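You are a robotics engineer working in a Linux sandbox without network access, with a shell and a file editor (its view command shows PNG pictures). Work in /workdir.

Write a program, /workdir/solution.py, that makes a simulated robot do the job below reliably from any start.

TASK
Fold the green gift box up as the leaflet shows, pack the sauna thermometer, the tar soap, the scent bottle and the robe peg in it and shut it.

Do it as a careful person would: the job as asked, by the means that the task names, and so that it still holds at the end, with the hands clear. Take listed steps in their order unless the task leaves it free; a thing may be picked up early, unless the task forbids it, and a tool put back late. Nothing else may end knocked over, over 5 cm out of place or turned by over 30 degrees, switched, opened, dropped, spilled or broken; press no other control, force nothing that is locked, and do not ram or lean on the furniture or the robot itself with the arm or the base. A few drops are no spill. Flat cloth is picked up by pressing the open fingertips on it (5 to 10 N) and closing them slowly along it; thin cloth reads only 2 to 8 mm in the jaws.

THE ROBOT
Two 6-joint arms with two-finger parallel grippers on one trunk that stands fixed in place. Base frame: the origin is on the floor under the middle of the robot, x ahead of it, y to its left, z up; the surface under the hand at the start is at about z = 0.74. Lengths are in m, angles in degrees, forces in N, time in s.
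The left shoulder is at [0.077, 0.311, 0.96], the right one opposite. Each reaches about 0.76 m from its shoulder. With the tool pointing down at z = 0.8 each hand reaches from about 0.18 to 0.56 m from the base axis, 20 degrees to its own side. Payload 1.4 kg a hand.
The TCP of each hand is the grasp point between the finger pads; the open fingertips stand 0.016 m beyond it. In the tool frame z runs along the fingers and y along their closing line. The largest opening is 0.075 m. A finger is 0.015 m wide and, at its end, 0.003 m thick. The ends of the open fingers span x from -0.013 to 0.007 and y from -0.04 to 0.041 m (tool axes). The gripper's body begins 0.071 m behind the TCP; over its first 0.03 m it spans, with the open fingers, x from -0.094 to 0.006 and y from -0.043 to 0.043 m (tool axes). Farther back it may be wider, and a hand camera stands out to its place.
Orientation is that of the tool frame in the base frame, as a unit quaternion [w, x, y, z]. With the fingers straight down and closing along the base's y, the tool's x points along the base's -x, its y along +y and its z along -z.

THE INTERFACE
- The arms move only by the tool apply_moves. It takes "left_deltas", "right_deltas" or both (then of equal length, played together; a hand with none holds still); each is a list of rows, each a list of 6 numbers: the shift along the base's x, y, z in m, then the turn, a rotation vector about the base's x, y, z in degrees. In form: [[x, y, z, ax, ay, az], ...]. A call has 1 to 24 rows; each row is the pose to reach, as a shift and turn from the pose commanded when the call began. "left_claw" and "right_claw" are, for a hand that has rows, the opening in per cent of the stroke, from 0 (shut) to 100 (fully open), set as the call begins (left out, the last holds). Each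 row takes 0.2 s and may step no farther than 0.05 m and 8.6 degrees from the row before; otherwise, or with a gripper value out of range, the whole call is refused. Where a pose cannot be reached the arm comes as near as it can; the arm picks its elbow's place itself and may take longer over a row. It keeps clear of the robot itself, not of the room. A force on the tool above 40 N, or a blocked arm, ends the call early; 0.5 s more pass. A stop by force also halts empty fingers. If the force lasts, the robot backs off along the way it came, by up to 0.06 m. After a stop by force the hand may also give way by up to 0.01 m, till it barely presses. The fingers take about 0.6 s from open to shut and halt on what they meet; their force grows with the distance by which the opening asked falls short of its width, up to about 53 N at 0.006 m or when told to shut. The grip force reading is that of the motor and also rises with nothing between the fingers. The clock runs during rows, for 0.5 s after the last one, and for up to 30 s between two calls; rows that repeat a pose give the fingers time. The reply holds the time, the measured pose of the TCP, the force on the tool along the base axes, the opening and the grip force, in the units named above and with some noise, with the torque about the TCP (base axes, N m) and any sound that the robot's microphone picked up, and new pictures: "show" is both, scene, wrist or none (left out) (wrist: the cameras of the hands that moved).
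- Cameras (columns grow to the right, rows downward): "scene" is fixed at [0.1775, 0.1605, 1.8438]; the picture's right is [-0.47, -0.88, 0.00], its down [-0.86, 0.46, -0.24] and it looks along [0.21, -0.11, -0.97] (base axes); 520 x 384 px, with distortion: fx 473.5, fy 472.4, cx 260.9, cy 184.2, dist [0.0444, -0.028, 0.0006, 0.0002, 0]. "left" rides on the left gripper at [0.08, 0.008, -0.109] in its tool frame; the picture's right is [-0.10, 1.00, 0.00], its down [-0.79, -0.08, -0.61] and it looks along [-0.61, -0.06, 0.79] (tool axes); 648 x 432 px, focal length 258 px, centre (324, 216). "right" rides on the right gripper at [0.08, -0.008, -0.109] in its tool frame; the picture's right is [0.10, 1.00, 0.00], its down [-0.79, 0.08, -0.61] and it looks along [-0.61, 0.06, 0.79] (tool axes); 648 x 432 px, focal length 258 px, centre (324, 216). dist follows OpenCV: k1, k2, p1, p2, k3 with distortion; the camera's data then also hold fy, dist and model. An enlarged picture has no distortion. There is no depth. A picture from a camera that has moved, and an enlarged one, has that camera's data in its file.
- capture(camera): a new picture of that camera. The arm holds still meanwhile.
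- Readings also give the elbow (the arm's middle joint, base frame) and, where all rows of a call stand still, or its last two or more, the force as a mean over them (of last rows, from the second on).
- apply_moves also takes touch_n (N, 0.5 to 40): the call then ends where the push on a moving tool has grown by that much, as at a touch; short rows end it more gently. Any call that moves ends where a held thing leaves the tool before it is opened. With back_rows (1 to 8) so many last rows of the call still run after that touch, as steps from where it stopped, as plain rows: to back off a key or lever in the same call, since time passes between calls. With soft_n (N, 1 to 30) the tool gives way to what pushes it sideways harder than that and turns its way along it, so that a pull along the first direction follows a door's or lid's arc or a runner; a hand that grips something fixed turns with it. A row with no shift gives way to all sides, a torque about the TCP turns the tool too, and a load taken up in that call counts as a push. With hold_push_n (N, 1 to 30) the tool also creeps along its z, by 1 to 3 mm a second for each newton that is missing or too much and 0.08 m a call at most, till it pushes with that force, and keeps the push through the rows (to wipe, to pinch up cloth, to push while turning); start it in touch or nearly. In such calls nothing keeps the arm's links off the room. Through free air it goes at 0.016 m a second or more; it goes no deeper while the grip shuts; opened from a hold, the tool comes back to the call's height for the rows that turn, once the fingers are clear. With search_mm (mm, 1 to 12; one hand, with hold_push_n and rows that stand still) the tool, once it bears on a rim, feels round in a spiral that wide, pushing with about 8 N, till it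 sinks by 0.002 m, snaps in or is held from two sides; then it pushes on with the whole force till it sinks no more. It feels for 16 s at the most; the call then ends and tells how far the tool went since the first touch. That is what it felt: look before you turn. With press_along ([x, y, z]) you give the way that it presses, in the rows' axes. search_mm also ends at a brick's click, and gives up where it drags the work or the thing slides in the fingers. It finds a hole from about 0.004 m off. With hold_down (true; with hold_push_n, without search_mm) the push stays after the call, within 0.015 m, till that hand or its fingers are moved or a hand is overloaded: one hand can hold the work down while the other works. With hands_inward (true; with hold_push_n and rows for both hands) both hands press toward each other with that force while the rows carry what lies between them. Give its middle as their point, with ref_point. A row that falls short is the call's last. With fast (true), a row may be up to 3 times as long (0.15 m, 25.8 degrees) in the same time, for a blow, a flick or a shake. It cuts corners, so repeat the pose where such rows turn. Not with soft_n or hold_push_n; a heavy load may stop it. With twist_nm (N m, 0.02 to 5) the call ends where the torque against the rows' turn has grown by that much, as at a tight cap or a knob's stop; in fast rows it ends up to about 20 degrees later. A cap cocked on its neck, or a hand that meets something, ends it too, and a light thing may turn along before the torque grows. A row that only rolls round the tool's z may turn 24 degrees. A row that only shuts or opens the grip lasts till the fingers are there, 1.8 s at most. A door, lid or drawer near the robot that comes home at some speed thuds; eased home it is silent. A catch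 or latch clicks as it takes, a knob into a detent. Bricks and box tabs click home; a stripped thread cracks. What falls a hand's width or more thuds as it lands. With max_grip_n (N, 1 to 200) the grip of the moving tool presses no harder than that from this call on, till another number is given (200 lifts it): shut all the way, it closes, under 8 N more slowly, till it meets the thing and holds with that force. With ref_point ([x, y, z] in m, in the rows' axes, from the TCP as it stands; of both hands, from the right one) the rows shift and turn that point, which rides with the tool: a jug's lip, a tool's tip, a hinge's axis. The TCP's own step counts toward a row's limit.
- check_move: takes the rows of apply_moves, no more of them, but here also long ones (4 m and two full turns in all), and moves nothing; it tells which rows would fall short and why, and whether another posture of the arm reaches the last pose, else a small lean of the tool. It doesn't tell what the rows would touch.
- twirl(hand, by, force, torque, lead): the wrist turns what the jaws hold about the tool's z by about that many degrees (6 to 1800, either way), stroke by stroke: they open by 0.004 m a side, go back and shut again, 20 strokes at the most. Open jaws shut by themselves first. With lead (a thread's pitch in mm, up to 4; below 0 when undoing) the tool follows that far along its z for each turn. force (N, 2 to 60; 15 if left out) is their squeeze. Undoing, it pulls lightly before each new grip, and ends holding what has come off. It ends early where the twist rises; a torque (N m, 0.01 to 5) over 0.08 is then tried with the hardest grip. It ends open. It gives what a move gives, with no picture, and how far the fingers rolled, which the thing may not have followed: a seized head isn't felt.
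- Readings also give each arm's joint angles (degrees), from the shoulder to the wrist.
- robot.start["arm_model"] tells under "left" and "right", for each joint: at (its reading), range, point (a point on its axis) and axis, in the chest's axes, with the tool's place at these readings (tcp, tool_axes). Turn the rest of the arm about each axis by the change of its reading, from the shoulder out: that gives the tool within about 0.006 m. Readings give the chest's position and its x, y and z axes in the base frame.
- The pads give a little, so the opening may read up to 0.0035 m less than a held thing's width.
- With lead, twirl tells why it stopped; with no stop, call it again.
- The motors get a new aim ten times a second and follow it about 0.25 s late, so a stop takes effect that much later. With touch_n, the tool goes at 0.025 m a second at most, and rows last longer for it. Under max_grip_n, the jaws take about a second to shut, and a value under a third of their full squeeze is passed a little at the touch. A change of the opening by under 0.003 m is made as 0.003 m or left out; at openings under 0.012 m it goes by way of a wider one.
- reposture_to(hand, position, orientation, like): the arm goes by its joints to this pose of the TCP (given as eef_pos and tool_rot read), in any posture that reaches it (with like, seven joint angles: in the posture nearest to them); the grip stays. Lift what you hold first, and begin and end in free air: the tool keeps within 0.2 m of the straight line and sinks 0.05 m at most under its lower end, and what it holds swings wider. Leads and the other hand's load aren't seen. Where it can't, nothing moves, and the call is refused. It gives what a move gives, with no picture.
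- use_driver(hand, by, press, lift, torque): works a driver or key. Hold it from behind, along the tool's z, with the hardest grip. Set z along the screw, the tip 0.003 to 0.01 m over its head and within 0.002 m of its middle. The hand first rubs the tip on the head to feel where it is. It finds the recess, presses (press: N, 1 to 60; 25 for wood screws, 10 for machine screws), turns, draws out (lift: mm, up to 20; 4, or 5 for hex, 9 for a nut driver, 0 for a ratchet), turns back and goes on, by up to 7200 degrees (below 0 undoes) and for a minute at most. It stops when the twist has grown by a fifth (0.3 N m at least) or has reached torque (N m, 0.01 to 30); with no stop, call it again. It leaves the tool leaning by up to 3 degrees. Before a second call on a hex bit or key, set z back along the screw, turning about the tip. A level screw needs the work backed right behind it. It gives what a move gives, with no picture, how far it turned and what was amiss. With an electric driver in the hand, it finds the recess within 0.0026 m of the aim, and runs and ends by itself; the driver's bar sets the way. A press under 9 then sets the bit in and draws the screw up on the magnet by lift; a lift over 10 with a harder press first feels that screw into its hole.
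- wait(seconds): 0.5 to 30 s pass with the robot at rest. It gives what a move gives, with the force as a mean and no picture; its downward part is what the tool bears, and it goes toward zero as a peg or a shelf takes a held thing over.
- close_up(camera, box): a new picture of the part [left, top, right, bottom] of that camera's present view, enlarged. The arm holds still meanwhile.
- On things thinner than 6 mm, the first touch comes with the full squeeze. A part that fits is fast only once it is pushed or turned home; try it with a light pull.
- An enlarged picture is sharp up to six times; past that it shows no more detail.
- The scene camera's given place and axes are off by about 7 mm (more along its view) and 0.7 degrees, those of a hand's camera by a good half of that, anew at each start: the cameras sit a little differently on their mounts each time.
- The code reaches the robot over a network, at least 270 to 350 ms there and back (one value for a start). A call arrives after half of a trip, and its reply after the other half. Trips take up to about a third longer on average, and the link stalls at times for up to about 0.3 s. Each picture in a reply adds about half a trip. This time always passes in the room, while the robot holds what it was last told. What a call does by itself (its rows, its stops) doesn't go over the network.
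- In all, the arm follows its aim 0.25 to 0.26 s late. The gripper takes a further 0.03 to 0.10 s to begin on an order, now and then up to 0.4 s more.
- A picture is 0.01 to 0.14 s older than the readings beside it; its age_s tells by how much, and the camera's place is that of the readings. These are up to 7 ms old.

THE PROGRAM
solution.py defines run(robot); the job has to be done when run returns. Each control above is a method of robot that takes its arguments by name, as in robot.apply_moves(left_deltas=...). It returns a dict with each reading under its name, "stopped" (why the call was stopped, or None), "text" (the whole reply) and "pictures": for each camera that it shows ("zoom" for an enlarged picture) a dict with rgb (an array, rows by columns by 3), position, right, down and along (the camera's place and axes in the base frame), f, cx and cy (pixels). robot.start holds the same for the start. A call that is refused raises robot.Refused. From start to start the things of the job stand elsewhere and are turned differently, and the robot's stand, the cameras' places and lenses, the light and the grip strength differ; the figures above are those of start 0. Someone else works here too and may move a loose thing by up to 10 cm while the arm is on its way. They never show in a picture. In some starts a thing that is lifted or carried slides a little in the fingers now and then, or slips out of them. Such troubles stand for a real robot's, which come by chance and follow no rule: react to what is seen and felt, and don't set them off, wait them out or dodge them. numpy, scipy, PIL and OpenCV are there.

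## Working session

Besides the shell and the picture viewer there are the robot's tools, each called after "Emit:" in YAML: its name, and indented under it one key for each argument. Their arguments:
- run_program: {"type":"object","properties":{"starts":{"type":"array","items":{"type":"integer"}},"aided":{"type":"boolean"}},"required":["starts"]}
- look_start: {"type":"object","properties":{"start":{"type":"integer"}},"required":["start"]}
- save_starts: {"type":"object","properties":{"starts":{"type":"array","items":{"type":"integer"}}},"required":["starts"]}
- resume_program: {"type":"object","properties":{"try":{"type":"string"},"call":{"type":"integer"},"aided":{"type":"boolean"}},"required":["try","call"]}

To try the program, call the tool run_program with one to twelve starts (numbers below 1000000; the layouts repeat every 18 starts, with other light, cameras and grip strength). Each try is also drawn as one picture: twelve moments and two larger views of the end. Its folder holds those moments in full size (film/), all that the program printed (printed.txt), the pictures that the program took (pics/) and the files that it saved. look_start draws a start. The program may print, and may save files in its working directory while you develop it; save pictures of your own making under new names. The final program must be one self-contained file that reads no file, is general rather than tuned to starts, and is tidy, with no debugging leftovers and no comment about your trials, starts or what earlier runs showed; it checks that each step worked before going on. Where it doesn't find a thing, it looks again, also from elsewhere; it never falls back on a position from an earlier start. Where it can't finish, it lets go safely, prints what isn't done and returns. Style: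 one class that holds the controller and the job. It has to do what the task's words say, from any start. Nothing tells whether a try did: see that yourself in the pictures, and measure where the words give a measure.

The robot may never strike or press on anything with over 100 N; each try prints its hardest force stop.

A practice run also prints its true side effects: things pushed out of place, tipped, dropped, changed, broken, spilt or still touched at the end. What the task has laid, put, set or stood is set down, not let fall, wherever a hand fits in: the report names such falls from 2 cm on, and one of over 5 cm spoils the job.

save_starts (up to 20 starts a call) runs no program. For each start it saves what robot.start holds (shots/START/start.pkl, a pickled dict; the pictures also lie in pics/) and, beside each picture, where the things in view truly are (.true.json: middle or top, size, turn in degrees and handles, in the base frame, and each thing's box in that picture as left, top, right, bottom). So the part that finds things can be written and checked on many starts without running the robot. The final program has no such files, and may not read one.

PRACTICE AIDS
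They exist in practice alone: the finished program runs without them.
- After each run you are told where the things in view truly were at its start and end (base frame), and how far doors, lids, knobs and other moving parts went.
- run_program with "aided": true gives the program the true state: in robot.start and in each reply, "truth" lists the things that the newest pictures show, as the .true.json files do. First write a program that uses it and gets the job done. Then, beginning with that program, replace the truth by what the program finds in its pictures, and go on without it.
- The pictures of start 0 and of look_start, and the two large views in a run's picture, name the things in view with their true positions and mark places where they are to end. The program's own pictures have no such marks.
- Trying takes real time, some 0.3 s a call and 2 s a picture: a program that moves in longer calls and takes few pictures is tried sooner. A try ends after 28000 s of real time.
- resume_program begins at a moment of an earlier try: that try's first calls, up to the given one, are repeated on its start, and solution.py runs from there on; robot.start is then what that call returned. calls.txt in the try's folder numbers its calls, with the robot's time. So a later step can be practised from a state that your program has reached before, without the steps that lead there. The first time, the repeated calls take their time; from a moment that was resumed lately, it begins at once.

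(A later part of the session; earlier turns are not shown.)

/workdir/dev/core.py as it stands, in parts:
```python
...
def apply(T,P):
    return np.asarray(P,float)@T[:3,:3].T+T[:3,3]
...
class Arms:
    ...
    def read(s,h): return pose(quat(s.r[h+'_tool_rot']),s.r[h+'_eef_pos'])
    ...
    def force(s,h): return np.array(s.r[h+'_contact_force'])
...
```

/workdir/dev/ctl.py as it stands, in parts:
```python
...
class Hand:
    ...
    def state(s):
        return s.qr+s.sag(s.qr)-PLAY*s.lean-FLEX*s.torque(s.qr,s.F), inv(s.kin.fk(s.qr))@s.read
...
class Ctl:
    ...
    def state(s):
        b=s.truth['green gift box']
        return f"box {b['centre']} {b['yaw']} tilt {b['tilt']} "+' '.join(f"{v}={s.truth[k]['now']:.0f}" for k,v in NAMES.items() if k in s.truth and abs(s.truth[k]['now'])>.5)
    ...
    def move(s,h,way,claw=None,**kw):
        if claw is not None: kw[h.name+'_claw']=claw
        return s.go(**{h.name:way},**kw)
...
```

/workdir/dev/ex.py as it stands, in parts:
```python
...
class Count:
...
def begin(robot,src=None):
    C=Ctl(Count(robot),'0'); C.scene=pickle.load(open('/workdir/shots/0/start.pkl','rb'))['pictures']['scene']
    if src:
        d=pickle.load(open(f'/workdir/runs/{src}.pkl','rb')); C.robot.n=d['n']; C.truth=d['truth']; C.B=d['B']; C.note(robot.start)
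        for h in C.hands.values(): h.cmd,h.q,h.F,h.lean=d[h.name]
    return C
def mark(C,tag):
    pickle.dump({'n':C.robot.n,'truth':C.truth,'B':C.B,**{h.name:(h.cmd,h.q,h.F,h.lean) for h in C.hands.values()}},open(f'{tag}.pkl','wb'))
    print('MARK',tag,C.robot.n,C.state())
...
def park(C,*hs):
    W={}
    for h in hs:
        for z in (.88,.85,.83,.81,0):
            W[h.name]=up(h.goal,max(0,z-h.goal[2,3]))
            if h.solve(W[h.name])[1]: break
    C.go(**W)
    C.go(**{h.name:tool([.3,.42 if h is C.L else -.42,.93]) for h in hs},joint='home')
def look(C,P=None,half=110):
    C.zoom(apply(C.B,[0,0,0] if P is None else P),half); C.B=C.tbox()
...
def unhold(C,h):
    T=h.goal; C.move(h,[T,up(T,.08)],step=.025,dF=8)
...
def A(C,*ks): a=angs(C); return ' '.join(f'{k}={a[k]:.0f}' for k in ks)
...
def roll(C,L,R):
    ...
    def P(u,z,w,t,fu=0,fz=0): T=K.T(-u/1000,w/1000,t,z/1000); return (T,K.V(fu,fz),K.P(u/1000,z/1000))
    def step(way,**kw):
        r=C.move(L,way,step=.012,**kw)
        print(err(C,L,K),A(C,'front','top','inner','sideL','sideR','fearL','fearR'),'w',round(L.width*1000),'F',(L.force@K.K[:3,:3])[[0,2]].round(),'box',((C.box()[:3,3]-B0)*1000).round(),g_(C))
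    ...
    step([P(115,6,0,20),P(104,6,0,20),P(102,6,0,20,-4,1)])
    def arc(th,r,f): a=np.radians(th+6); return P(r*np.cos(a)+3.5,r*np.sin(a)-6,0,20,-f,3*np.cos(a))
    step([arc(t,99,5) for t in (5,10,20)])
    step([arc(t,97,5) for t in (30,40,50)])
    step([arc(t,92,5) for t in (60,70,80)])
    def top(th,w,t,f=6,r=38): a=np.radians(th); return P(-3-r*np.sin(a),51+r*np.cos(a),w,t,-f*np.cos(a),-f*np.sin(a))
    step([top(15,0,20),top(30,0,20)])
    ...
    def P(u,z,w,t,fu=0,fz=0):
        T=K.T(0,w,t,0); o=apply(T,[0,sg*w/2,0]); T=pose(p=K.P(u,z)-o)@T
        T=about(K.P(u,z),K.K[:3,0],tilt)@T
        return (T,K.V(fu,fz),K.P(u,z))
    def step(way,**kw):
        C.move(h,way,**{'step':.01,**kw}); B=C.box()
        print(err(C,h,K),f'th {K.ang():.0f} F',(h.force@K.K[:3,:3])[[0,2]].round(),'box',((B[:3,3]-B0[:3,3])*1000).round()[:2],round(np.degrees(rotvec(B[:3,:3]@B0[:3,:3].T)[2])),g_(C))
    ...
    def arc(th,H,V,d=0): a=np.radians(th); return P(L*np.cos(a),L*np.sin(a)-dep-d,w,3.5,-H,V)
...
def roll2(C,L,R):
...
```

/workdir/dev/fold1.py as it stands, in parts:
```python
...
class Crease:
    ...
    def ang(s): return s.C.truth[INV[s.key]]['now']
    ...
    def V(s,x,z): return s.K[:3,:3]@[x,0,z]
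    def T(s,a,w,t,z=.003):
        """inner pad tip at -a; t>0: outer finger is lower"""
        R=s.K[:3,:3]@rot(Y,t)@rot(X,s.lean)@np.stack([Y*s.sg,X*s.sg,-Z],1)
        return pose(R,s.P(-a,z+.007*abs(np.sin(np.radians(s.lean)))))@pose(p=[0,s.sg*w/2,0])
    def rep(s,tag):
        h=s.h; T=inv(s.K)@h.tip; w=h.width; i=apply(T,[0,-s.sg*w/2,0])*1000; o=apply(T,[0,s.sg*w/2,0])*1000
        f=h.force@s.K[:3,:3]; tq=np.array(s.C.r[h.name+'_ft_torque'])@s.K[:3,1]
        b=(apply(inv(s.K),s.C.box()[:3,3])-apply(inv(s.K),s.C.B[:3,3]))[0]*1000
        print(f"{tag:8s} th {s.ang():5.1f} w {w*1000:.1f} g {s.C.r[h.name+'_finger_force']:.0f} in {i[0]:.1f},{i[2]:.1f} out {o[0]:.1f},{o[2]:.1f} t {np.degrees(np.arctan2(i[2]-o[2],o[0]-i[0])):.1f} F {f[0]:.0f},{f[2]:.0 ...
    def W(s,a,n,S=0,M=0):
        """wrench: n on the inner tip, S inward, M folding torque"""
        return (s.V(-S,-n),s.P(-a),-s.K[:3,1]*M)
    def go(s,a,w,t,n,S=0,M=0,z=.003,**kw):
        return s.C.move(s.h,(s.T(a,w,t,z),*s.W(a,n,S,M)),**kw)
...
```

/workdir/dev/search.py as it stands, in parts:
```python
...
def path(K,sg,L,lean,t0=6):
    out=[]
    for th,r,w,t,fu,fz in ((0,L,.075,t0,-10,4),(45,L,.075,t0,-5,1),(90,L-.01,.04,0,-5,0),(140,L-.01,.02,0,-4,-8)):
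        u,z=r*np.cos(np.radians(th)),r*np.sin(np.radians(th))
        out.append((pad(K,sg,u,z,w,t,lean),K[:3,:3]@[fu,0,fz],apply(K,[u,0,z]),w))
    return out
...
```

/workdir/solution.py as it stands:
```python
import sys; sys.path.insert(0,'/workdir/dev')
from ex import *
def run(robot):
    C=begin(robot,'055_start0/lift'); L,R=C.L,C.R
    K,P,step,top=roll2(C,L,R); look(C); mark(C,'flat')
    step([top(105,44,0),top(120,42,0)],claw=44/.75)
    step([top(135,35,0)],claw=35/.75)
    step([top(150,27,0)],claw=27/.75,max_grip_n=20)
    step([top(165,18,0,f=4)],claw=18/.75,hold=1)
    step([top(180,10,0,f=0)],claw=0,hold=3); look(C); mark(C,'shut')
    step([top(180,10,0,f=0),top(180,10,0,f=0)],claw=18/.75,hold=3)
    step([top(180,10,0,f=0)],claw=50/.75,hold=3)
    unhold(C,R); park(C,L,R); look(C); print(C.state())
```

Emit:
resume_program:
  try: "055_start0"
  call: 141
  aided: true

```text
start 0: the program ran to its end; ended at 381 s after 24 calls; force stops 0; side effects: none; picture: runs/057_start0/film.png
truly, at the start (base frame, m): green gift box middle [0.347, 0.009, 0.741], turned -166.0 degrees; sauna thermometer middle [0.52, 0.206, 0.752], turned 115.0 degrees; green gift box inside top [0.348, 0.008, 0.743], turned -166.0 degrees; tar soap middle [0.466, 0.365, 0.752], turned -55.0 degrees; scent bottle middle [0.255, -0.38, 0.752], turned -120.0 degrees; robe peg middle [0.385, -0.379, 0.755], turned 104.0 degrees; green gift box lid middle [0.396, -0.191, 0.741], turned to 0.0 degrees (shut 90.0, open 0.0); green gift box right lid wing middle [0.285, -0.222, 0.741], turned to 0.0 degrees (shut 90.0, open 0.0); green gift box back wall middle [0.372, -0.094, 0.741], turned to -0.0 degrees (shut 90.0, open 0.0); green gift box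 right back ear middle [0.25, -0.123, 0.741], turned to 0.0 degrees (shut 90.0, open 0.0); green gift box lid flap middle [0.419, -0.284, 0.741], turned to 0.0 degrees (shut 90.0, open 0.0); green gift box left lid wing middle [0.509, -0.167, 0.741], turned to 0.0 degrees (shut 90.0, open 0.0); green gift box left back ear middle [0.494, -0.063, 0.741], turned to 0.0 degrees (shut 90.0, open 0.0); green gift box right side middle [0.225, -0.021, 0.741], turned to 0.0 degrees (shut 90.0, open 0.0); green gift box left side middle [0.469, 0.039, 0.741], turned to 0.0 degrees (shut 90.0, open 0.0); green gift box front wall middle [0.322, 0.112, 0.741], turned to -0.0 degrees (shut 90.0, open 0.0)
truly, at the end (base frame, m): green gift box middle [0.377, 0.009, 0.742], turned 180.0 degrees; sauna thermometer middle [0.529, 0.211, 0.752], turned 118.0 degrees; green gift box inside top [0.377, 0.008, 0.743], turned 180.0 degrees; tar soap middle [0.466, 0.365, 0.752], turned -55.0 degrees; scent bottle middle [0.255, -0.38, 0.752], turned -120.0 degrees; robe peg middle [0.385, -0.379, 0.755], turned 104.0 degrees; green gift box lid flap middle [0.377, -0.293, 0.742], turned to 0.1 degrees (shut 90.0, open 0.0); green gift box right lid wing middle [0.261, -0.2, 0.742], turned to 0.1 degrees (shut 90.0, open 0.0); green gift box lid middle [0.377, -0.197, 0.741], turned to 0.0 degrees (shut 90.0, open 0.0); green gift box inner wall middle [0.377, 0.155, 0.786], turned to 6.3 degrees (shut 90.0, open 0.0); green gift box wall top middle [0.377, 0.135, 0.768], turned to 7.1 degrees (shut 90.0, open 0.0); green gift box left lid wing middle [0.492, -0.2, 0.742], turned to 0.1 degrees (shut 90.0, open 0.0); green gift box front wall middle [0.377, 0.112, 0.754], turned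 to 30.5 degrees (shut 90.0, open 0.0); green gift box right front ear middle [0.306, 0.086, 0.764], turned to 92.7 degrees (shut 90.0, open 0.0); green gift box back wall middle [0.377, -0.096, 0.742], turned to -0.0 degrees (shut 90.0, open 0.0); green gift box right back ear middle [0.303, -0.067, 0.764], turned to 93.1 degrees (shut 90.0, open 0.0)
truly, parts that move: green gift box lid turns from 90 (shut) to 0 (open) degrees: 0 at the start, -0.1 to 0.1 on the way, 0 at the end; green gift box right lid wing turns from 90 (shut) to 0 (open) degrees: 0 at the start, 0 to 0.1 on the way, 0.1 at the end; green gift box back wall turns from 90 (shut) to 0 (open) degrees: -0 at the start, -0.1 to 0.2 on the way, -0 at the end; green gift box right back ear turns from 90 (shut) to 0 (open) degrees: 0 at the start, 0 to 93.1 on the way, 93.1 at the end; green gift box lid flap turns from 90 (shut) to 0 (open) degrees: 0 at the start, 0 to 0.1 on the way, 0.1 at the end; green gift box left lid wing turns from 90 (shut) to 0 (open) degrees: 0 at the start, 0 to 0.2 on the way, 0.1 at the end; green gift box left back ear turns from 90 (shut) to 0 (open) degrees: 0 at the start, 0 to 90.5 on the way, 90.5 at the end; green gift box right side turns from 90 (shut) to 0 (open) degrees: 0 at the start, 0 to 92.1 on the way, 92.1 at the end
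e 1,-0 front=-0 top=6 inner=5 sideL=92 sideR=92 fearL=93 fearR=93 w 0 F [6. 1.] box [0. 0. 0.] gap 196
e -5,7 front=12 top=19 inner=17 sideL=92 sideR=92 fearL=93 fearR=93 w 0 F [6. 1.] box [0. 0. 0.] gap 187
e -10,7 front=44 top=21 inner=18 sideL=92 sideR=92 fearL=93 fearR=93 w 0 F [ 2. -2.] box [0. 0. 0.] gap 161
e -15,7 front=82 top=17 inner=14 sideL=92 sideR=92 fearL=93 fearR=93 w 0 F [2. 1.] box [0. 0. 0.] gap 111
e -26,5 front=47 top=7 inner=6 sideL=92 sideR=92 fearL=93 fearR=93 w 0 F [2. 0.] box [0. 0. 0.] gap 88
e -17,-8 front=42 top=7 inner=6 sideL=92 sideR=92 fearL=93 fearR=93 w 48 F [ 1. -0.] box [0. 0. 0.] gap 66
e 10,-17 front=42 top=7 inner=6 sideL=92 sideR=92 fearL=93 fearR=93 w 48 F [5. 0.] box [0. 0. 0.] gap 50
MARK flat 153 box [0.377, 0.007, 0.741] 180.0 tilt 0 front=42 top=7 inner=6 sideR=92 sideL=92 fearR=93 fearL=93 bearR=93 bearL=90
e 7,-14 front=42 top=7 inner=6 sideL=92 sideR=92 fearL=93 fearR=93 w 44 F [-1.  2.] box [0. 0. 0.] gap 45
e 7,-12 front=40 top=7 inner=6 sideL=92 sideR=92 fearL=93 fearR=93 w 35 F [0. 1.] box [0. 0. 0.] gap 47
e 5,-8 front=39 top=7 inner=6 sideL=92 sideR=92 fearL=93 fearR=93 w 29 F [-1.  2.] box [0. 0. 0.] gap 49
e 3,-7 front=36 top=7 inner=6 sideL=92 sideR=92 fearL=93 fearR=93 w 20 F [-1.  1.] box [0. 0. 0.] gap 51
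e 3,-5 front=34 top=7 inner=6 sideL=92 sideR=92 fearL=93 fearR=93 w 0 F [-1. -0.] box [0. 0. 0.] gap 57
MARK shut 159 box [0.377, 0.007, 0.741] 180.0 tilt 0 front=34 top=7 inner=6 sideR=92 sideL=92 fearR=93 fearL=93 bearR=93 bearL=90
e 2,-4 front=33 top=7 inner=6 sideL=92 sideR=92 fearL=93 fearR=93 w 18 F [-0. -1.] box [0. 0. 0.] gap 56
e -6,-4 front=21 top=7 inner=6 sideL=92 sideR=92 fearL=93 fearR=93 w 50 F [-2. -0.] box [0. 0. 0.] gap 52
box [0.377, 0.009, 0.742] 180.0 tilt 0 front=30 top=7 inner=6 sideR=92 sideL=92 fearR=93 fearL=93 bearR=93 bearL=90
```

```bash
cd /workdir; python3 - <<'EOF'
s=open('dev/ex.py').read()
a=s.index("    def arc(th,r,f): a=np.radians(th+6); return P(r*np.cos(a)+3.5,r*np.sin(a)-6,0,20,-f,3*np.cos(a))\n    step([arc(t,99,5) for t in (5,10,20)])\n    step([arc(t,97,5) for t in (30,40,50)])\n    step([arc(t,92,5) for t in (60,70,80)])\n    def top(th,w,t,f=7")
s=s[:a]+'''    def arc(th,d,f,v): a=np.radians(th+6); return P(100*np.cos(a)+3.5,100*np.sin(a)-d,0,20,-f,v)
    step([arc(5,6,5,2),arc(10,7,5,2),arc(20,9,4.5,1.5)])
    step([arc(30,12,4,1),arc(40,15,3.5,1),arc(50,17,3,0)])
    step([arc(t,17,3,0) for t in (60,70,80)])
    def top(th,w,t,f=6,r=33,o=0):
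        a=np.radians(th); b=np.radians(min(90,th*.72))
        return P(-6.7*np.sin(b)-r*np.sin(a)+o+1.5*np.cos(a),49.6+6.7*np.cos(b)+r*np.cos(a)+1.5*np.sin(a),w,t,-f*np.cos(a)*(th<90),-f*np.sin(a))
    step([top(25,0,15,f=4,r=28,o=3)])
    step([top(60,48,8,o=3,r=28,f=5)],claw=48/.75,step=.02)
    step([top(75,48,4,o=2,r=30),top(90,48,0)])
    return K,P,step,top
'''
open('dev/ex.py','w').write(s)
EOF
python3 dev/dry.py
```

```text
dry ok
```

Emit:
resume_program:
  try: "055_start0"
  call: 141
  aided: true

```text
start 0: the program ran to its end; ended at 380 s after 24 calls; force stops 0; side effects: none; picture: runs/058_start0/film.png
truly, at the start (base frame, m): green gift box middle [0.347, 0.009, 0.741], turned -166.0 degrees; sauna thermometer middle [0.52, 0.206, 0.752], turned 115.0 degrees; green gift box inside top [0.348, 0.008, 0.743], turned -166.0 degrees; tar soap middle [0.466, 0.365, 0.752], turned -55.0 degrees; scent bottle middle [0.255, -0.38, 0.752], turned -120.0 degrees; robe peg middle [0.385, -0.379, 0.755], turned 104.0 degrees; green gift box lid middle [0.396, -0.191, 0.741], turned to 0.0 degrees (shut 90.0, open 0.0); green gift box right lid wing middle [0.285, -0.222, 0.741], turned to 0.0 degrees (shut 90.0, open 0.0); green gift box back wall middle [0.372, -0.094, 0.741], turned to -0.0 degrees (shut 90.0, open 0.0); green gift box right back ear middle [0.25, -0.123, 0.741], turned to 0.0 degrees (shut 90.0, open 0.0); green gift box lid flap middle [0.419, -0.284, 0.741], turned to 0.0 degrees (shut 90.0, open 0.0); green gift box left lid wing middle [0.509, -0.167, 0.741], turned to 0.0 degrees (shut 90.0, open 0.0); green gift box left back ear middle [0.494, -0.063, 0.741], turned to 0.0 degrees (shut 90.0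, open 0.0); green gift box right side middle [0.225, -0.021, 0.741], turned to 0.0 degrees (shut 90.0, open 0.0); green gift box left side middle [0.469, 0.039, 0.741], turned to 0.0 degrees (shut 90.0, open 0.0); green gift box front wall middle [0.322, 0.112, 0.741], turned to -0.0 degrees (shut 90.0, open 0.0)
truly, at the end (base frame, m): green gift box middle [0.376, 0.01, 0.741], turned -180.0 degrees; sauna thermometer middle [0.529, 0.211, 0.752], turned 118.0 degrees; green gift box inside top [0.376, 0.009, 0.743], turned -180.0 degrees; tar soap middle [0.466, 0.365, 0.752], turned -55.0 degrees; scent bottle middle [0.255, -0.38, 0.752], turned -120.0 degrees; robe peg middle [0.385, -0.379, 0.755], turned 104.0 degrees; green gift box lid flap middle [0.377, -0.292, 0.742], turned to 0.1 degrees (shut 90.0, open 0.0); green gift box right lid wing middle [0.261, -0.199, 0.742], turned to 0.1 degrees (shut 90.0, open 0.0); green gift box lid middle [0.377, -0.196, 0.742], turned to -0.0 degrees (shut 90.0, open 0.0); green gift box wall top middle [0.376, 0.121, 0.783], turned to 56.3 degrees (shut 90.0, open 0.0); green gift box inner wall middle [0.376, 0.102, 0.801], turned to 32.2 degrees (shut 90.0, open 0.0); green gift box left lid wing middle [0.492, -0.199, 0.742], turned to 0.1 degrees (shut 90.0, open 0.0); green gift box front wall middle [0.376, 0.107, 0.76], turned to 51.6 degrees (shut 90.0, open 0.0); green gift box right front ear middle [0.305, 0.089, 0.765], turned to 89.4 degrees (shut 90.0, open 0.0); green gift box back wall middle [0.377, -0.095, 0.742], turned to 0.0 degrees (shut 90.0, open 0.0); green gift box right back ear middle [0.303, -0.067, 0.765], turned to 93.0 degrees (shut 90.0, open 0.0)
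truly, parts that move: green gift box lid turns from 90 (shut) to 0 (open) degrees: 0 at the start, -0.1 to 0.1 on the way, -0 at the end; green gift box right lid wing turns from 90 (shut) to 0 (open) degrees: 0 at the start, 0 to 0.1 on the way, 0.1 at the end; green gift box back wall turns from 90 (shut) to 0 (open) degrees: -0 at the start, -0.1 to 0.2 on the way, 0 at the end; green gift box right back ear turns from 90 (shut) to 0 (open) degrees: 0 at the start, 0 to 93.1 on the way, 93 at the end; green gift box lid flap turns from 90 (shut) to 0 (open) degrees: 0 at the start, 0 to 0.1 on the way, 0.1 at the end; green gift box left lid wing turns from 90 (shut) to 0 (open) degrees: 0 at the start, 0 to 0.2 on the way, 0.1 at the end; green gift box left back ear turns from 90 (shut) to 0 (open) degrees: 0 at the start, 0 to 90.5 on the way, 90.4 at the end; green gift box right side turns from 90 (shut) to 0 (open) degrees: 0 at the start, 0 to 92.1 on the way, 91.5 at the end
e 1,-0 front=-0 top=6 inner=5 sideL=92 sideR=92 fearL=93 fearR=93 w 0 F [5. 2.] box [0. 0. 0.] gap 195
e -2,4 front=10 top=17 inner=15 sideL=92 sideR=92 fearL=93 fearR=93 w 0 F [ 4. -1.] box [0. 0. 0.] gap 187
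e 3,5 front=29 top=24 inner=20 sideL=92 sideR=92 fearL=93 fearR=93 w 0 F [ 4. -0.] box [0. 0. 0.] gap 166
e -3,4 front=74 top=18 inner=15 sideL=92 sideR=92 fearL=93 fearR=93 w 0 F [3. 2.] box [0. 0. 0.] gap 123
e -8,1 front=91 top=19 inner=14 sideL=92 sideR=92 fearL=93 fearR=93 w 0 F [4. 2.] box [0. 0. 0.] gap 96
e -8,2 front=91 top=39 inner=21 sideL=92 sideR=92 fearL=93 fearR=93 w 48 F [4. 4.] box [0. 0. 0.] gap 74
e -1,-1 front=90 top=67 inner=24 sideL=92 sideR=92 fearL=93 fearR=93 w 48 F [4. 5.] box [0. 0. 0.] gap 52
MARK flat 153 box [0.377, 0.007, 0.741] 180.0 tilt 0 front=90 top=67 inner=24 sideR=92 sideL=92 fearR=93 fearL=93 bearR=93 bearL=90
e -1,-0 front=91 top=87 inner=31 sideL=92 sideR=92 fearL=93 fearR=93 w 44 F [-1.  6.] box [0. 0. 0.] gap 45
e -2,-0 front=90 top=98 inner=33 sideL=92 sideR=92 fearL=93 fearR=93 w 35 F [-2.  5.] box [0. 0. 0.] gap 44
e -1,4 front=91 top=99 inner=44 sideL=92 sideR=92 fearL=92 fearR=92 w 27 F [-1.  7.] box [0. 0. 0.] gap 46
e -1,5 front=90 top=98 inner=58 sideL=92 sideR=92 fearL=92 fearR=92 w 20 F [1. 7.] box [0. 0. 0.] gap 50
e -4,6 front=90 top=97 inner=60 sideL=92 sideR=92 fearL=91 fearR=91 w 20 F [0. 4.] box [0. 0. 0.] gap 52
MARK shut 159 box [0.377, 0.007, 0.741] 180.0 tilt 0 front=90 top=97 inner=60 sideR=92 sideL=92 fearR=91 fearL=91 bearR=93 bearL=90
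e -4,6 front=89 top=97 inner=60 sideL=92 sideR=92 fearL=91 fearR=91 w 20 F [-1.  4.] box [0. 0. 0.] gap 52
e -5,6 front=87 top=90 inner=46 sideL=92 sideR=92 fearL=90 fearR=90 w 50 F [-1.  3.] box [0. 0. 0.] gap 52
box [0.376, 0.01, 0.741] -180.0 tilt 0 front=52 top=56 inner=32 sideR=92 sideL=92 fearR=89 fearL=89 bearR=93 bearL=90
```

```bash
cd /workdir; python3 - <<'EOF'
s=open('dev/ex.py').read()
a=s.index("    def top(th,w,t,f=6,r=33,o=0):")
s=s[:a]+'''    def top(th,w,t,f=6,r=33,o=0,mu=.65):
        a=np.radians(th); b=np.radians(min(62,th*.62)); n=np.array([np.cos(a),np.sin(a)]); e=np.array([-np.sin(a),np.cos(a)])
        F=-f*(n+mu*e)
        if F[0]>0: F[0]*=np.interp(th,[90,135],[1,0])
        return P(-6.7*np.sin(b)+r*e[0]+o+1.5*n[0],49.6+6.7*np.cos(b)+r*e[1]+1.5*n[1],w,t,*F)
    step([top(25,0,15,f=3.5,r=35,o=3)])
    step([top(60,48,8,o=3,r=35,f=5)],claw=48/.75,step=.02)
    step([top(75,48,4,o=2,r=35),top(90,48,0,r=34)])
    return K,P,step,top
'''
open('dev/ex.py','w').write(s)
EOF
cat > solution.py <<'EOF'
import sys; sys.path.insert(0,'/workdir/dev')
from ex import *
def run(robot):
    C=begin(robot,'055_start0/lift'); L,R=C.L,C.R
    K,P,step,top=roll2(C,L,R); mark(C,'flat')
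    step([top(105,42,0,r=32,f=7),top(115,38,0,r=31,f=7)],claw=38/.75)
    step([top(135,30,0,r=29,f=8)],claw=30/.75)
    step([top(150,23,0,r=28,f=8)],claw=23/.75)
    step([top(165,16,0,r=27,f=8)],claw=16/.75,hold=1)
    step([top(180,10,0,r=26,f=4)],claw=0,hold=3); look(C); mark(C,'shut')
    step([top(180,10,0,r=26,f=0)],hold=10)
    step([top(180,10,0,r=26,f=0)],claw=18/.75,hold=3)
    step([top(180,10,0,r=26,f=0)],claw=50/.75,hold=3)
    unhold(C,R); park(C,L,R); look(C); print(C.state())
EOF
python3 dev/dry.py
```

```text
dry ok
```

Emit:
resume_program:
  try: "055_start0"
  call: 141
  aided: true

```text
start 0: the program ran to its end; ended at 384 s after 24 calls; force stops 0; side effects: none; picture: runs/059_start0/film.png
truly, at the start (base frame, m): green gift box middle [0.347, 0.009, 0.741], turned -166.0 degrees; sauna thermometer middle [0.52, 0.206, 0.752], turned 115.0 degrees; green gift box inside top [0.348, 0.008, 0.743], turned -166.0 degrees; tar soap middle [0.466, 0.365, 0.752], turned -55.0 degrees; scent bottle middle [0.255, -0.38, 0.752], turned -120.0 degrees; robe peg middle [0.385, -0.379, 0.755], turned 104.0 degrees; green gift box lid middle [0.396, -0.191, 0.741], turned to 0.0 degrees (shut 90.0, open 0.0); green gift box right lid wing middle [0.285, -0.222, 0.741], turned to 0.0 degrees (shut 90.0, open 0.0); green gift box back wall middle [0.372, -0.094, 0.741], turned to -0.0 degrees (shut 90.0, open 0.0); green gift box right back ear middle [0.25, -0.123, 0.741], turned to 0.0 degrees (shut 90.0, open 0.0); green gift box lid flap middle [0.419, -0.284, 0.741], turned to 0.0 degrees (shut 90.0, open 0.0); green gift box left lid wing middle [0.509, -0.167, 0.741], turned to 0.0 degrees (shut 90.0, open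 0.0); green gift box left back ear middle [0.494, -0.063, 0.741], turned to 0.0 degrees (shut 90.0, open 0.0); green gift box right side middle [0.225, -0.021, 0.741], turned to 0.0 degrees (shut 90.0, open 0.0); green gift box left side middle [0.469, 0.039, 0.741], turned to 0.0 degrees (shut 90.0, open 0.0); green gift box front wall middle [0.322, 0.112, 0.741], turned to -0.0 degrees (shut 90.0, open 0.0)
truly, at the end (base frame, m): green gift box middle [0.379, -0.029, 0.742], turned 180.0 degrees; sauna thermometer middle [0.529, 0.211, 0.752], turned 118.0 degrees; green gift box inside top [0.379, -0.031, 0.743], turned 180.0 degrees; tar soap middle [0.466, 0.365, 0.752], turned -55.0 degrees; scent bottle middle [0.255, -0.38, 0.752], turned -120.0 degrees; robe peg middle [0.385, -0.379, 0.755], turned 104.0 degrees; green gift box lid flap middle [0.377, -0.331, 0.742], turned to 0.1 degrees (shut 90.0, open 0.0); green gift box right lid wing middle [0.262, -0.238, 0.742], turned to 0.1 degrees (shut 90.0, open 0.0); green gift box lid middle [0.378, -0.235, 0.741], turned to 0.0 degrees (shut 90.0, open 0.0); green gift box left lid wing middle [0.493, -0.239, 0.742], turned to 0.1 degrees (shut 90.0, open 0.0); green gift box back wall middle [0.378, -0.135, 0.742], turned to -0.0 degrees (shut 90.0, open 0.0); green gift box right back ear middle [0.305, -0.106, 0.765], turned to 92.9 degrees (shut 90.0, open 0.0); green gift box inner wall middle [0.379, 0.074, 0.807], turned to 8.4 degrees (shut 90.0, open 0.0); green gift box wall top middle [0.379, 0.083, 0.782], turned to 51.3 degrees (shut 90.0, open 0.0); green gift box left back ear middle [0.452, -0.107, 0.765], turned to 90.3 degrees (shut 90.0, open 0.0); green gift box front wall middle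 [0.379, 0.068, 0.76], turned to 50.3 degrees (shut 90.0, open 0.0)
truly, parts that move: green gift box lid turns from 90 (shut) to 0 (open) degrees: 0 at the start, -0.1 to 0.1 on the way, 0 at the end; green gift box right lid wing turns from 90 (shut) to 0 (open) degrees: 0 at the start, 0 to 0.1 on the way, 0.1 at the end; green gift box back wall turns from 90 (shut) to 0 (open) degrees: -0 at the start, -0.1 to 0.2 on the way, -0 at the end; green gift box right back ear turns from 90 (shut) to 0 (open) degrees: 0 at the start, 0 to 93.1 on the way, 92.9 at the end; green gift box lid flap turns from 90 (shut) to 0 (open) degrees: 0 at the start, 0 to 0.1 on the way, 0.1 at the end; green gift box left lid wing turns from 90 (shut) to 0 (open) degrees: 0 at the start, 0 to 0.2 on the way, 0.1 at the end; green gift box left back ear turns from 90 (shut) to 0 (open) degrees: 0 at the start, 0 to 90.5 on the way, 90.3 at the end; green gift box right side turns from 90 (shut) to 0 (open) degrees: 0 at the start, 0 to 92.1 on the way, 91.8 at the end
e 1,0 front=-0 top=6 inner=5 sideL=92 sideR=92 fearL=93 fearR=93 w 0 F [6. 1.] box [0. 0. 0.] gap 195
e -2,4 front=10 top=17 inner=15 sideL=92 sideR=92 fearL=93 fearR=93 w 0 F [ 4. -1.] box [0. 0. 0.] gap 187
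e 3,5 front=29 top=24 inner=21 sideL=92 sideR=92 fearL=93 fearR=93 w 0 F [ 5. -1.] box [0. 0. 0.] gap 165
e -4,3 front=74 top=19 inner=15 sideL=92 sideR=92 fearL=93 fearR=93 w 0 F [3. 2.] box [0. 0. 0.] gap 123
e -1,-5 front=88 top=18 inner=14 sideL=92 sideR=92 fearL=93 fearR=93 w 0 F [3. 1.] box [0. 0. 0.] gap 96
e 5,1 front=91 top=32 inner=21 sideL=92 sideR=92 fearL=93 fearR=93 w 48 F [1. 5.] box [0. 0. 0.] gap 79
e 14,-0 front=87 top=71 inner=21 sideL=92 sideR=92 fearL=93 fearR=93 w 49 F [-0.  6.] box [0. 0. 0.] gap 60
MARK flat 152 box [0.377, 0.007, 0.741] 180.0 tilt 0 front=87 top=71 inner=21 sideR=92 sideL=92 fearR=93 fearL=93 bearR=93 bearL=90
e 16,9 front=76 top=89 inner=20 sideL=92 sideR=92 fearL=93 fearR=93 w 37 F [-1. 11.] box [0. 0. 0.] gap 58
e 8,15 front=76 top=89 inner=20 sideL=92 sideR=92 fearL=92 fearR=92 w 30 F [ 2. 12.] box [0. 0. 0.] gap 57
e 5,19 front=77 top=92 inner=16 sideL=92 sideR=92 fearL=92 fearR=92 w 24 F [-0. 12.] box [0. 0. 0.] gap 57
e 3,22 front=78 top=92 inner=14 sideL=92 sideR=92 fearL=92 fearR=92 w 16 F [ 1. 10.] box [0. 0. 0.] gap 60
e 3,24 front=81 top=87 inner=8 sideL=92 sideR=92 fearL=92 fearR=92 w 0 F [-0.  8.] box [0. 0. 0.] gap 64
MARK shut 158 box [0.377, 0.007, 0.741] 180.0 tilt 0 front=80 top=87 inner=8 sideR=92 sideL=92 fearR=92 fearL=92 bearR=93 bearL=90
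e 3,24 front=80 top=87 inner=8 sideL=92 sideR=92 fearL=92 fearR=92 w 0 F [-0. 10.] box [0. 0. 0.] gap 64
e 13,28 front=80 top=64 inner=8 sideL=92 sideR=92 fearL=92 fearR=92 w 18 F [1. 1.] box [0. 0. 0.] gap 72
e 18,29 front=90 top=65 inner=8 sideL=92 sideR=92 fearL=92 fearR=92 w 50 F [1. 1.] box [0. 0. 0.] gap 75
box [0.379, -0.029, 0.742] 180.0 tilt 0 front=50 top=51 inner=8 sideR=92 sideL=92 fearR=92 fearL=92 bearR=93 bearL=90
```

```bash
cd /workdir; cat >> dev/ex.py <<'EOF'
def rollkit(C,L):
    K=Crease(C,L,'front',.0,1); B0=C.box()[:3,3]
    def P(u,z,w,t,fu=0,fz=0): T=K.T(-u/1000,w/1000,t,z/1000); return (T,K.V(fu,fz),K.P(u/1000,z/1000))
    def step(way,**kw):
        r=C.move(L,way,**{'step':.012,**kw})
        i=apply(inv(K.K)@L.tip,[0,-L.width/2,0])*1000
        print(f'in {i[0]:.0f},{i[2]:.0f}',A(C,'front','top','inner','sideL','sideR','fearL'),'w %.1f'%(L.width*1000),'g',C.r['left_finger_force'],'F',(L.force@K.K[:3,:3])[[0,2]].round(),'box',((C.box()[:3,3]-B0)*1000).round())
    return K,P,step
EOF
cat > solution.py <<'EOF'
import sys; sys.path.insert(0,'/workdir/dev')
from ex import *
def run(robot):
    C=begin(robot,'058_start0/shut'); L,R=C.L,C.R
    K,P,step=rollkit(C,L)
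    for g in (25,30,40,200):
        step([P(-17,17,20,0)],claw=0,max_grip_n=g,hold=8)
    step([P(-14,17,16,0)],hold=20)
    for t in (12,0,12,0):
        step([P(-10,17,12,t)],hold=3)
    look(C); mark(C,'shut')
    step([P(-10,17,12,0)],claw=18/.75,hold=3)
    step([P(-10,17,12,0)],claw=26/.75,hold=3)
EOF
python3 dev/dry.py
```

```text
dry ok
```

Emit:
resume_program:
  try: "058_start0"
  call: 159
  aided: true

```text
start 0: the program ran to its end; ended at 396 s after 12 calls; force stops 0; side effects: wj box is still touched; picture: runs/060_start0/film.png
truly, at the start (base frame, m): green gift box middle [0.347, 0.009, 0.741], turned -166.0 degrees; sauna thermometer middle [0.52, 0.206, 0.752], turned 115.0 degrees; green gift box inside top [0.348, 0.008, 0.743], turned -166.0 degrees; tar soap middle [0.466, 0.365, 0.752], turned -55.0 degrees; scent bottle middle [0.255, -0.38, 0.752], turned -120.0 degrees; robe peg middle [0.385, -0.379, 0.755], turned 104.0 degrees; green gift box lid middle [0.396, -0.191, 0.741], turned to 0.0 degrees (shut 90.0, open 0.0); green gift box right lid wing middle [0.285, -0.222, 0.741], turned to 0.0 degrees (shut 90.0, open 0.0); green gift box back wall middle [0.372, -0.094, 0.741], turned to -0.0 degrees (shut 90.0, open 0.0); green gift box right back ear middle [0.25, -0.123, 0.741], turned to 0.0 degrees (shut 90.0, open 0.0); green gift box lid flap middle [0.419, -0.284, 0.741], turned to 0.0 degrees (shut 90.0, open 0.0); green gift box left lid wing middle [0.509, -0.167, 0.741], turned to 0.0 degrees (shut 90.0, open 0.0); green gift box left back ear middle [0.494, -0.063, 0.741], turned to 0.0 degrees (shut 90.0, open 0.0); green gift box right side middle [0.225, -0.021, 0.741], turned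 to 0.0 degrees (shut 90.0, open 0.0); green gift box left side middle [0.469, 0.039, 0.741], turned to 0.0 degrees (shut 90.0, open 0.0); green gift box front wall middle [0.322, 0.112, 0.741], turned to -0.0 degrees (shut 90.0, open 0.0)
truly, at the end (base frame, m): green gift box middle [0.377, 0.007, 0.741], turned 180.0 degrees; sauna thermometer middle [0.529, 0.211, 0.752], turned 118.0 degrees; green gift box inside top [0.377, 0.005, 0.743], turned 180.0 degrees; tar soap middle [0.466, 0.365, 0.752], turned -55.0 degrees; green gift box inner wall middle [0.378, 0.082, 0.767], turned to 101.8 degrees (shut 90.0, open 0.0); green gift box front wall middle [0.378, 0.089, 0.766], turned to 89.6 degrees (shut 90.0, open 0.0); green gift box wall top middle [0.378, 0.086, 0.79], turned to 77.1 degrees (shut 90.0, open 0.0); green gift box back wall middle [0.377, -0.099, 0.741], turned to 0.2 degrees (shut 90.0, open 0.0); green gift box right front ear middle [0.306, 0.086, 0.765], turned to 89.6 degrees (shut 90.0, open 0.0); green gift box left front ear middle [0.449, 0.085, 0.765], turned to 89.6 degrees (shut 90.0, open 0.0); green gift box right back ear middle [0.303, -0.069, 0.765], turned to 93.1 degrees (shut 90.0, open 0.0); green gift box left back ear middle [0.451, -0.071, 0.765], turned to 90.5 degrees (shut 90.0, open 0.0); green gift box right side middle [0.277, 0.007, 0.766], turned to 91.5 degrees (shut 90.0, open 0.0); green gift box left side middle [0.478, 0.007, 0.766], turned to 91.5 degrees (shut 90.0, open 0.0); green gift box lid middle [0.377, -0.199, 0.742], turned to -0.2 degrees (shut 90.0, open 0.0); green gift box right lid wing middle [0.262, -0.202, 0.742], turned to 0.1 degrees (shut 90.0, open 0.0)
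truly, parts that move: green gift box lid turns from 90 (shut) to 0 (open) degrees: 0 at the start, -0.2 to 0.1 on the way, -0.2 at the end; green gift box right lid wing turns from 90 (shut) to 0 (open) degrees: 0 at the start, 0 to 0.1 on the way, 0.1 at the end; green gift box back wall turns from 90 (shut) to 0 (open) degrees: -0 at the start, -0.1 to 0.2 on the way, 0.2 at the end; green gift box right back ear turns from 90 (shut) to 0 (open) degrees: 0 at the start, 0 to 93.1 on the way, 93.1 at the end; green gift box lid flap turns from 90 (shut) to 0 (open) degrees: 0 at the start, 0 to 0.1 on the way, 0.1 at the end; green gift box left lid wing turns from 90 (shut) to 0 (open) degrees: 0 at the start, 0 to 0.2 on the way, 0.2 at the end; green gift box left back ear turns from 90 (shut) to 0 (open) degrees: 0 at the start, 0 to 90.5 on the way, 90.5 at the end; green gift box right side turns from 90 (shut) to 0 (open) degrees: 0 at the start, 0 to 92.1 on the way, 91.5 at the end
in -17,23 front=89 top=97 inner=61 sideL=92 sideR=92 fearL=91 w 19.1 g 25.0 F [4. 2.] box [0. 0. 0.]
in -17,23 front=89 top=96 inner=62 sideL=92 sideR=92 fearL=91 w 18.7 g 30.8 F [4. 4.] box [0. 0. 0.]
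in -17,23 front=89 top=96 inner=63 sideL=92 sideR=92 fearL=91 w 18.7 g 30.7 F [4. 3.] box [0. 0. 0.]
in -17,23 front=90 top=92 inner=68 sideL=92 sideR=92 fearL=91 w 17.9 g 53.4 F [5. 3.] box [0. 0. 0.]
in -16,23 front=90 top=88 inner=74 sideL=92 sideR=92 fearL=91 w 17.2 g 51.7 F [4. 3.] box [0. 0. 0.]
in -11,25 front=89 top=71 inner=103 sideL=92 sideR=92 fearL=90 w 12.1 g 50.8 F [-5.  3.] box [0. 0. 0.]
in -7,25 front=90 top=70 inner=110 sideL=92 sideR=92 fearL=90 w 8.6 g 31.9 F [3. 3.] box [0. 0. 0.]
in -10,26 front=90 top=63 inner=112 sideL=91 sideR=92 fearL=90 w 11.7 g 53.1 F [-6.  3.] box [0. 0. 0.]
in -7,24 front=90 top=77 inner=104 sideL=92 sideR=92 fearL=90 w 8.6 g 50.6 F [3. 4.] box [0. 0. 0.]
MARK shut 169 box [0.377, 0.007, 0.741] 180.0 tilt 0 front=90 top=77 inner=104 sideR=92 sideL=92 fearR=90 fearL=90 bearR=93 bearL=90
in -11,17 front=90 top=77 inner=102 sideL=92 sideR=92 fearL=90 w 18.7 g 0.0 F [1. 2.] box [0. 0. 0.]
in -15,17 front=90 top=77 inner=102 sideL=92 sideR=92 fearL=90 w 25.7 g 0.1 F [2. 1.] box [0. 0. 0.]
```

```bash
cd /workdir
cat > solution.py <<'EOF'
import sys; sys.path.insert(0,'/workdir/dev')
from ex import *
def run(robot):
    C=begin(robot,'060_start0/shut'); L,R=C.L,C.R
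    K,P,step=rollkit(C,L)
    for t in (-8,0,-12,0):
        step([P(-8,20,10,t)],hold=3)
    step([P(-15,20,24,0)],claw=24/.75,hold=1)
    step([P(-15,65,24,0)])
    step([P(-3,65,0,0)],claw=0,hold=2)
    for f in (5,10,18,26):
        step([P(-3,51,0,0,0,-f)],hold=3)
    step([P(-3,51,0,0),P(-3,70,0,0)])
    unhold(C,R); park(C,L,R); look(C); mark(C,'front')
    print([ (k,{a:b for a,b in v.items() if a!='box'}) for k,v in C.truth.items() if k in ('inner wall','inside','green gift box')])
EOF
python3 dev/dry.py
```

```text
dry ok
```

Emit:
resume_program:
  try: "060_start0"
  call: 169
  aided: true

```text
start 0: the program ran to its end; ended at 423 s after 16 calls; force stops 0; side effects: none; picture: runs/061_start0/film.png
truly, at the start (base frame, m): green gift box middle [0.347, 0.009, 0.741], turned -166.0 degrees; sauna thermometer middle [0.52, 0.206, 0.752], turned 115.0 degrees; green gift box inside top [0.348, 0.008, 0.743], turned -166.0 degrees; tar soap middle [0.466, 0.365, 0.752], turned -55.0 degrees; scent bottle middle [0.255, -0.38, 0.752], turned -120.0 degrees; robe peg middle [0.385, -0.379, 0.755], turned 104.0 degrees; green gift box lid middle [0.396, -0.191, 0.741], turned to 0.0 degrees (shut 90.0, open 0.0); green gift box right lid wing middle [0.285, -0.222, 0.741], turned to 0.0 degrees (shut 90.0, open 0.0); green gift box back wall middle [0.372, -0.094, 0.741], turned to -0.0 degrees (shut 90.0, open 0.0); green gift box right back ear middle [0.25, -0.123, 0.741], turned to 0.0 degrees (shut 90.0, open 0.0); green gift box lid flap middle [0.419, -0.284, 0.741], turned to 0.0 degrees (shut 90.0, open 0.0); green gift box left lid wing middle [0.509, -0.167, 0.741], turned to 0.0 degrees (shut 90.0, open 0.0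); green gift box left back ear middle [0.494, -0.063, 0.741], turned to 0.0 degrees (shut 90.0, open 0.0); green gift box right side middle [0.225, -0.021, 0.741], turned to 0.0 degrees (shut 90.0, open 0.0); green gift box left side middle [0.469, 0.039, 0.741], turned to 0.0 degrees (shut 90.0, open 0.0); green gift box front wall middle [0.322, 0.112, 0.741], turned to -0.0 degrees (shut 90.0, open 0.0)
truly, at the end (base frame, m): green gift box middle [0.377, 0.007, 0.741], turned 180.0 degrees; sauna thermometer middle [0.529, 0.211, 0.752], turned 118.0 degrees; green gift box inside top [0.377, 0.006, 0.743], turned 180.0 degrees; tar soap middle [0.466, 0.365, 0.752], turned -55.0 degrees; scent bottle middle [0.255, -0.38, 0.752], turned -120.0 degrees; robe peg middle [0.385, -0.379, 0.755], turned 104.0 degrees; green gift box lid flap middle [0.376, -0.295, 0.742], turned to 0.1 degrees (shut 90.0, open 0.0); green gift box right lid wing middle [0.261, -0.202, 0.742], turned to 0.1 degrees (shut 90.0, open 0.0); green gift box lid middle [0.377, -0.199, 0.742], turned to -0.2 degrees (shut 90.0, open 0.0); green gift box left lid wing middle [0.492, -0.203, 0.742], turned to 0.1 degrees (shut 90.0, open 0.0); green gift box wall top middle [0.378, 0.086, 0.79], turned to 90.4 degrees (shut 90.0, open 0.0); green gift box front wall middle [0.378, 0.089, 0.766], turned to 89.4 degrees (shut 90.0, open 0.0); green gift box back wall middle [0.377, -0.099, 0.742], turned to 0.1 degrees (shut 90.0, open 0.0); green gift box inner wall middle [0.378, 0.082, 0.766], turned to 88.8 degrees (shut 90.0, open 0.0); green gift box right back ear middle [0.303, -0.069, 0.765], turned to 93.0 degrees (shut 90.0, open 0.0); green gift box left back ear middle [0.451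, -0.071, 0.765], turned to 90.5 degrees (shut 90.0, open 0.0)
truly, parts that move: green gift box lid turns from 90 (shut) to 0 (open) degrees: 0 at the start, -0.2 to 0 on the way, -0.2 at the end; green gift box right lid wing turns from 90 (shut) to 0 (open) degrees: 0 at the start, 0 to 0.1 on the way, 0.1 at the end; green gift box back wall turns from 90 (shut) to 0 (open) degrees: -0 at the start, -0 to 3.1 on the way, 0.1 at the end; green gift box right back ear turns from 90 (shut) to 0 (open) degrees: 0 at the start, 0 to 93.1 on the way, 93 at the end; green gift box lid flap turns from 90 (shut) to 0 (open) degrees: 0 at the start, 0 to 0.1 on the way, 0.1 at the end; green gift box left lid wing turns from 90 (shut) to 0 (open) degrees: 0 at the start, 0 to 0.1 on the way, 0.1 at the end; green gift box left back ear turns from 90 (shut) to 0 (open) degrees: 0 at the start, 0 to 90.5 on the way, 90.5 at the end; green gift box right side turns from 90 (shut) to 0 (open) degrees: 0 at the start, 0 to 91.6 on the way, 91.5 at the end
   TEXT ['heard: click, click']
in -8,27 front=90 top=80 inner=101 sideL=92 sideR=92 fearL=90 w 9.7 g 52.8 F [7. 2.] box [0. 0. 0.]
in -7,24 front=90 top=76 inner=104 sideL=92 sideR=92 fearL=90 w 8.6 g 50.5 F [-3.  0.] box [0. 0. 0.]
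in -9,31 front=91 top=78 inner=102 sideL=92 sideR=92 fearL=90 w 10.1 g 53.0 F [8. 3.] box [1. 0. 0.]
in -7,24 front=90 top=73 inner=107 sideL=92 sideR=92 fearL=90 w 8.6 g 49.6 F [-2.  0.] box [1. 0. 0.]
in -15,23 front=90 top=73 inner=106 sideL=92 sideR=92 fearL=90 w 23.4 g 0.0 F [-1. -0.] box [1. 0. 0.]
in -15,65 front=90 top=73 inner=106 sideL=92 sideR=92 fearL=90 w 23.4 g 0.2 F [ 0. -1.] box [1. 0. 0.]
in -3,66 front=90 top=73 inner=106 sideL=92 sideR=92 fearL=90 w 0.0 g 40.5 F [-1. -2.] box [1. 0. 0.]
in -3,52 front=90 top=75 inner=104 sideL=92 sideR=92 fearL=90 w 0.0 g 40.9 F [0. 8.] box [1. 0. 0.]
in -3,52 front=90 top=76 inner=103 sideL=92 sideR=92 fearL=90 w 0.0 g 40.7 F [-0. 12.] box [1. 0. 0.]
in -3,51 front=90 top=84 inner=95 sideL=92 sideR=92 fearL=90 w 0.0 g 40.7 F [ 0. 20.] box [1. 0. 0.]
in -2,50 front=89 top=90 inner=89 sideL=92 sideR=92 fearL=90 w 0.0 g 40.7 F [ 0. 28.] box [1. 0. 0.]
in -3,70 front=89 top=90 inner=89 sideL=92 sideR=92 fearL=90 w 0.0 g 40.6 F [-0. -2.] box [1. 0. 0.]
MARK front 185 box [0.377, 0.007, 0.741] 180.0 tilt 0 front=89 top=90 inner=89 sideR=92 sideL=92 fearR=90 fearL=90 bearR=93 bearL=90
[('green gift box', {'name': 'green gift box', 'centre': [0.377, 0.007, 0.741], 'size': [0.203, 0.163, 0.003], 'yaw': 180.0, 'tilt': 0, 'foot_top_z': [0.74, 0.743]}), ('inside', {'name': 'green gift box inside', 'top': [0.377, 0.006, 0.743], 'size': [0.176, 0.126], 'yaw': 180.0}), ('inner wall', {'name': 'green gift box inner wall', 'centre': [0.378, 0.082, 0.766], 'handles': [[0.378, 0.082, 0.75]], 'moves': 'turns', 'axis': [1.0, 0.0, 0.0], 'pivot': [0.378, 0.083, 0.79], 'now': 88.8, 'shut_open': [90.0, 0.0]})]
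```

```bash
cd /workdir
cat >> dev/ex.py <<'EOF'
def flap1(C,h,key,at,sg,n=22,a=.028,G=14,t1=-34,G2=9,t2=-28):
    K=Crease(C,h,key,at,sg); L=K.L
    C.move(h,K.T(a,.075,-5,.07),claw=100,joint='home',max_grip_n=200)
    C.move(h,[K.T(a,.075,3,.008),K.T(a,.075,3),(K.T(a,.075,3),*K.W(a,n))],step=.015,dF=6)
    K.go(a,a+L+.002,3,n,claw=.01/.00075,max_grip_n=7,hold=2); K.rep('grip'); w=h.width
    K.go(a,w,1,n,1,.2,max_grip_n=G)
    K.go(a,w-.002,t1/2,n,0,.35,turn=5); K.rep('lift')
    K.go(a,w-.009,t1,n,0,.35,turn=5); K.rep('lift')
    for i in range(2):
        C.move(h,[(K.T(a,.07,t),*K.W(a,n)) for t in (t1*.6,2)],claw=.07/.00075,max_grip_n=200,turn=6); K.rep('open')
        K.go(a,a+L*np.cos(np.radians(K.ang())),2,n,claw=.018/.00075,max_grip_n=7,hold=2); K.rep('regrip'); w=h.width
        if w<.03: break
        K.go(a,w-.007,t2/2,n,0,.2,turn=4,max_grip_n=G2); K.rep('roll')
        K.go(a,h.width-.012,t2,n,0,.2,turn=4,hold=2); K.rep('roll')
        if h.width<.035: break
    w=min(.075,h.width+.025); t=t2
    C.move(h,[(K.T(a,w,t*.8),*K.W(a,n*.6)),(K.T(a,.075,t*.4),*K.W(a,n*.5)),K.T(a,.075,-5),K.T(a,.075,-5,.07)],max_grip_n=200,claw=100,dF=6,step=.02); K.rep('open')
    look(C); print(C.state())
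EOF
cat > solution.py <<'EOF'
import sys; sys.path.insert(0,'/workdir/dev')
from ex import *
def run(robot):
    C=begin(robot,'061_start0/front'); L,R=C.L,C.R
    flap1(C,R,'wingL',.21,1)
    flap1(C,R,'wingR',.21,-1)
    flap1(C,R,'flap',0,-1)
    park(C,R); look(C); mark(C,'up')
EOF
python3 dev/dry.py
```

```text
TIGHT ['run:6', 'flap1:362'] joint 11 plat -13 gap 461 elbow 7 ('right', 6, array([ 16.,  11., 153.,  14.,  91., 106.]))
TIGHT ['run:6', 'flap1:363'] joint 11 plat -8 gap 472 elbow 8 ('right', 6, array([ 15.,  12., 152.,  12.,  91., 106.]))
TIGHT ['run:6', 'flap1:368'] joint 11 plat -8 gap 468 elbow 9 ('right', 6, array([ 15.,  13., 151.,  14.,  91., 105.]))
TIGHT ['run:6', 'flap1:369'] joint 11 plat -3 gap 472 elbow 9 ('right', 6, array([ 15.,  13., 151.,  14.,  91., 105.]))
dry ok
```

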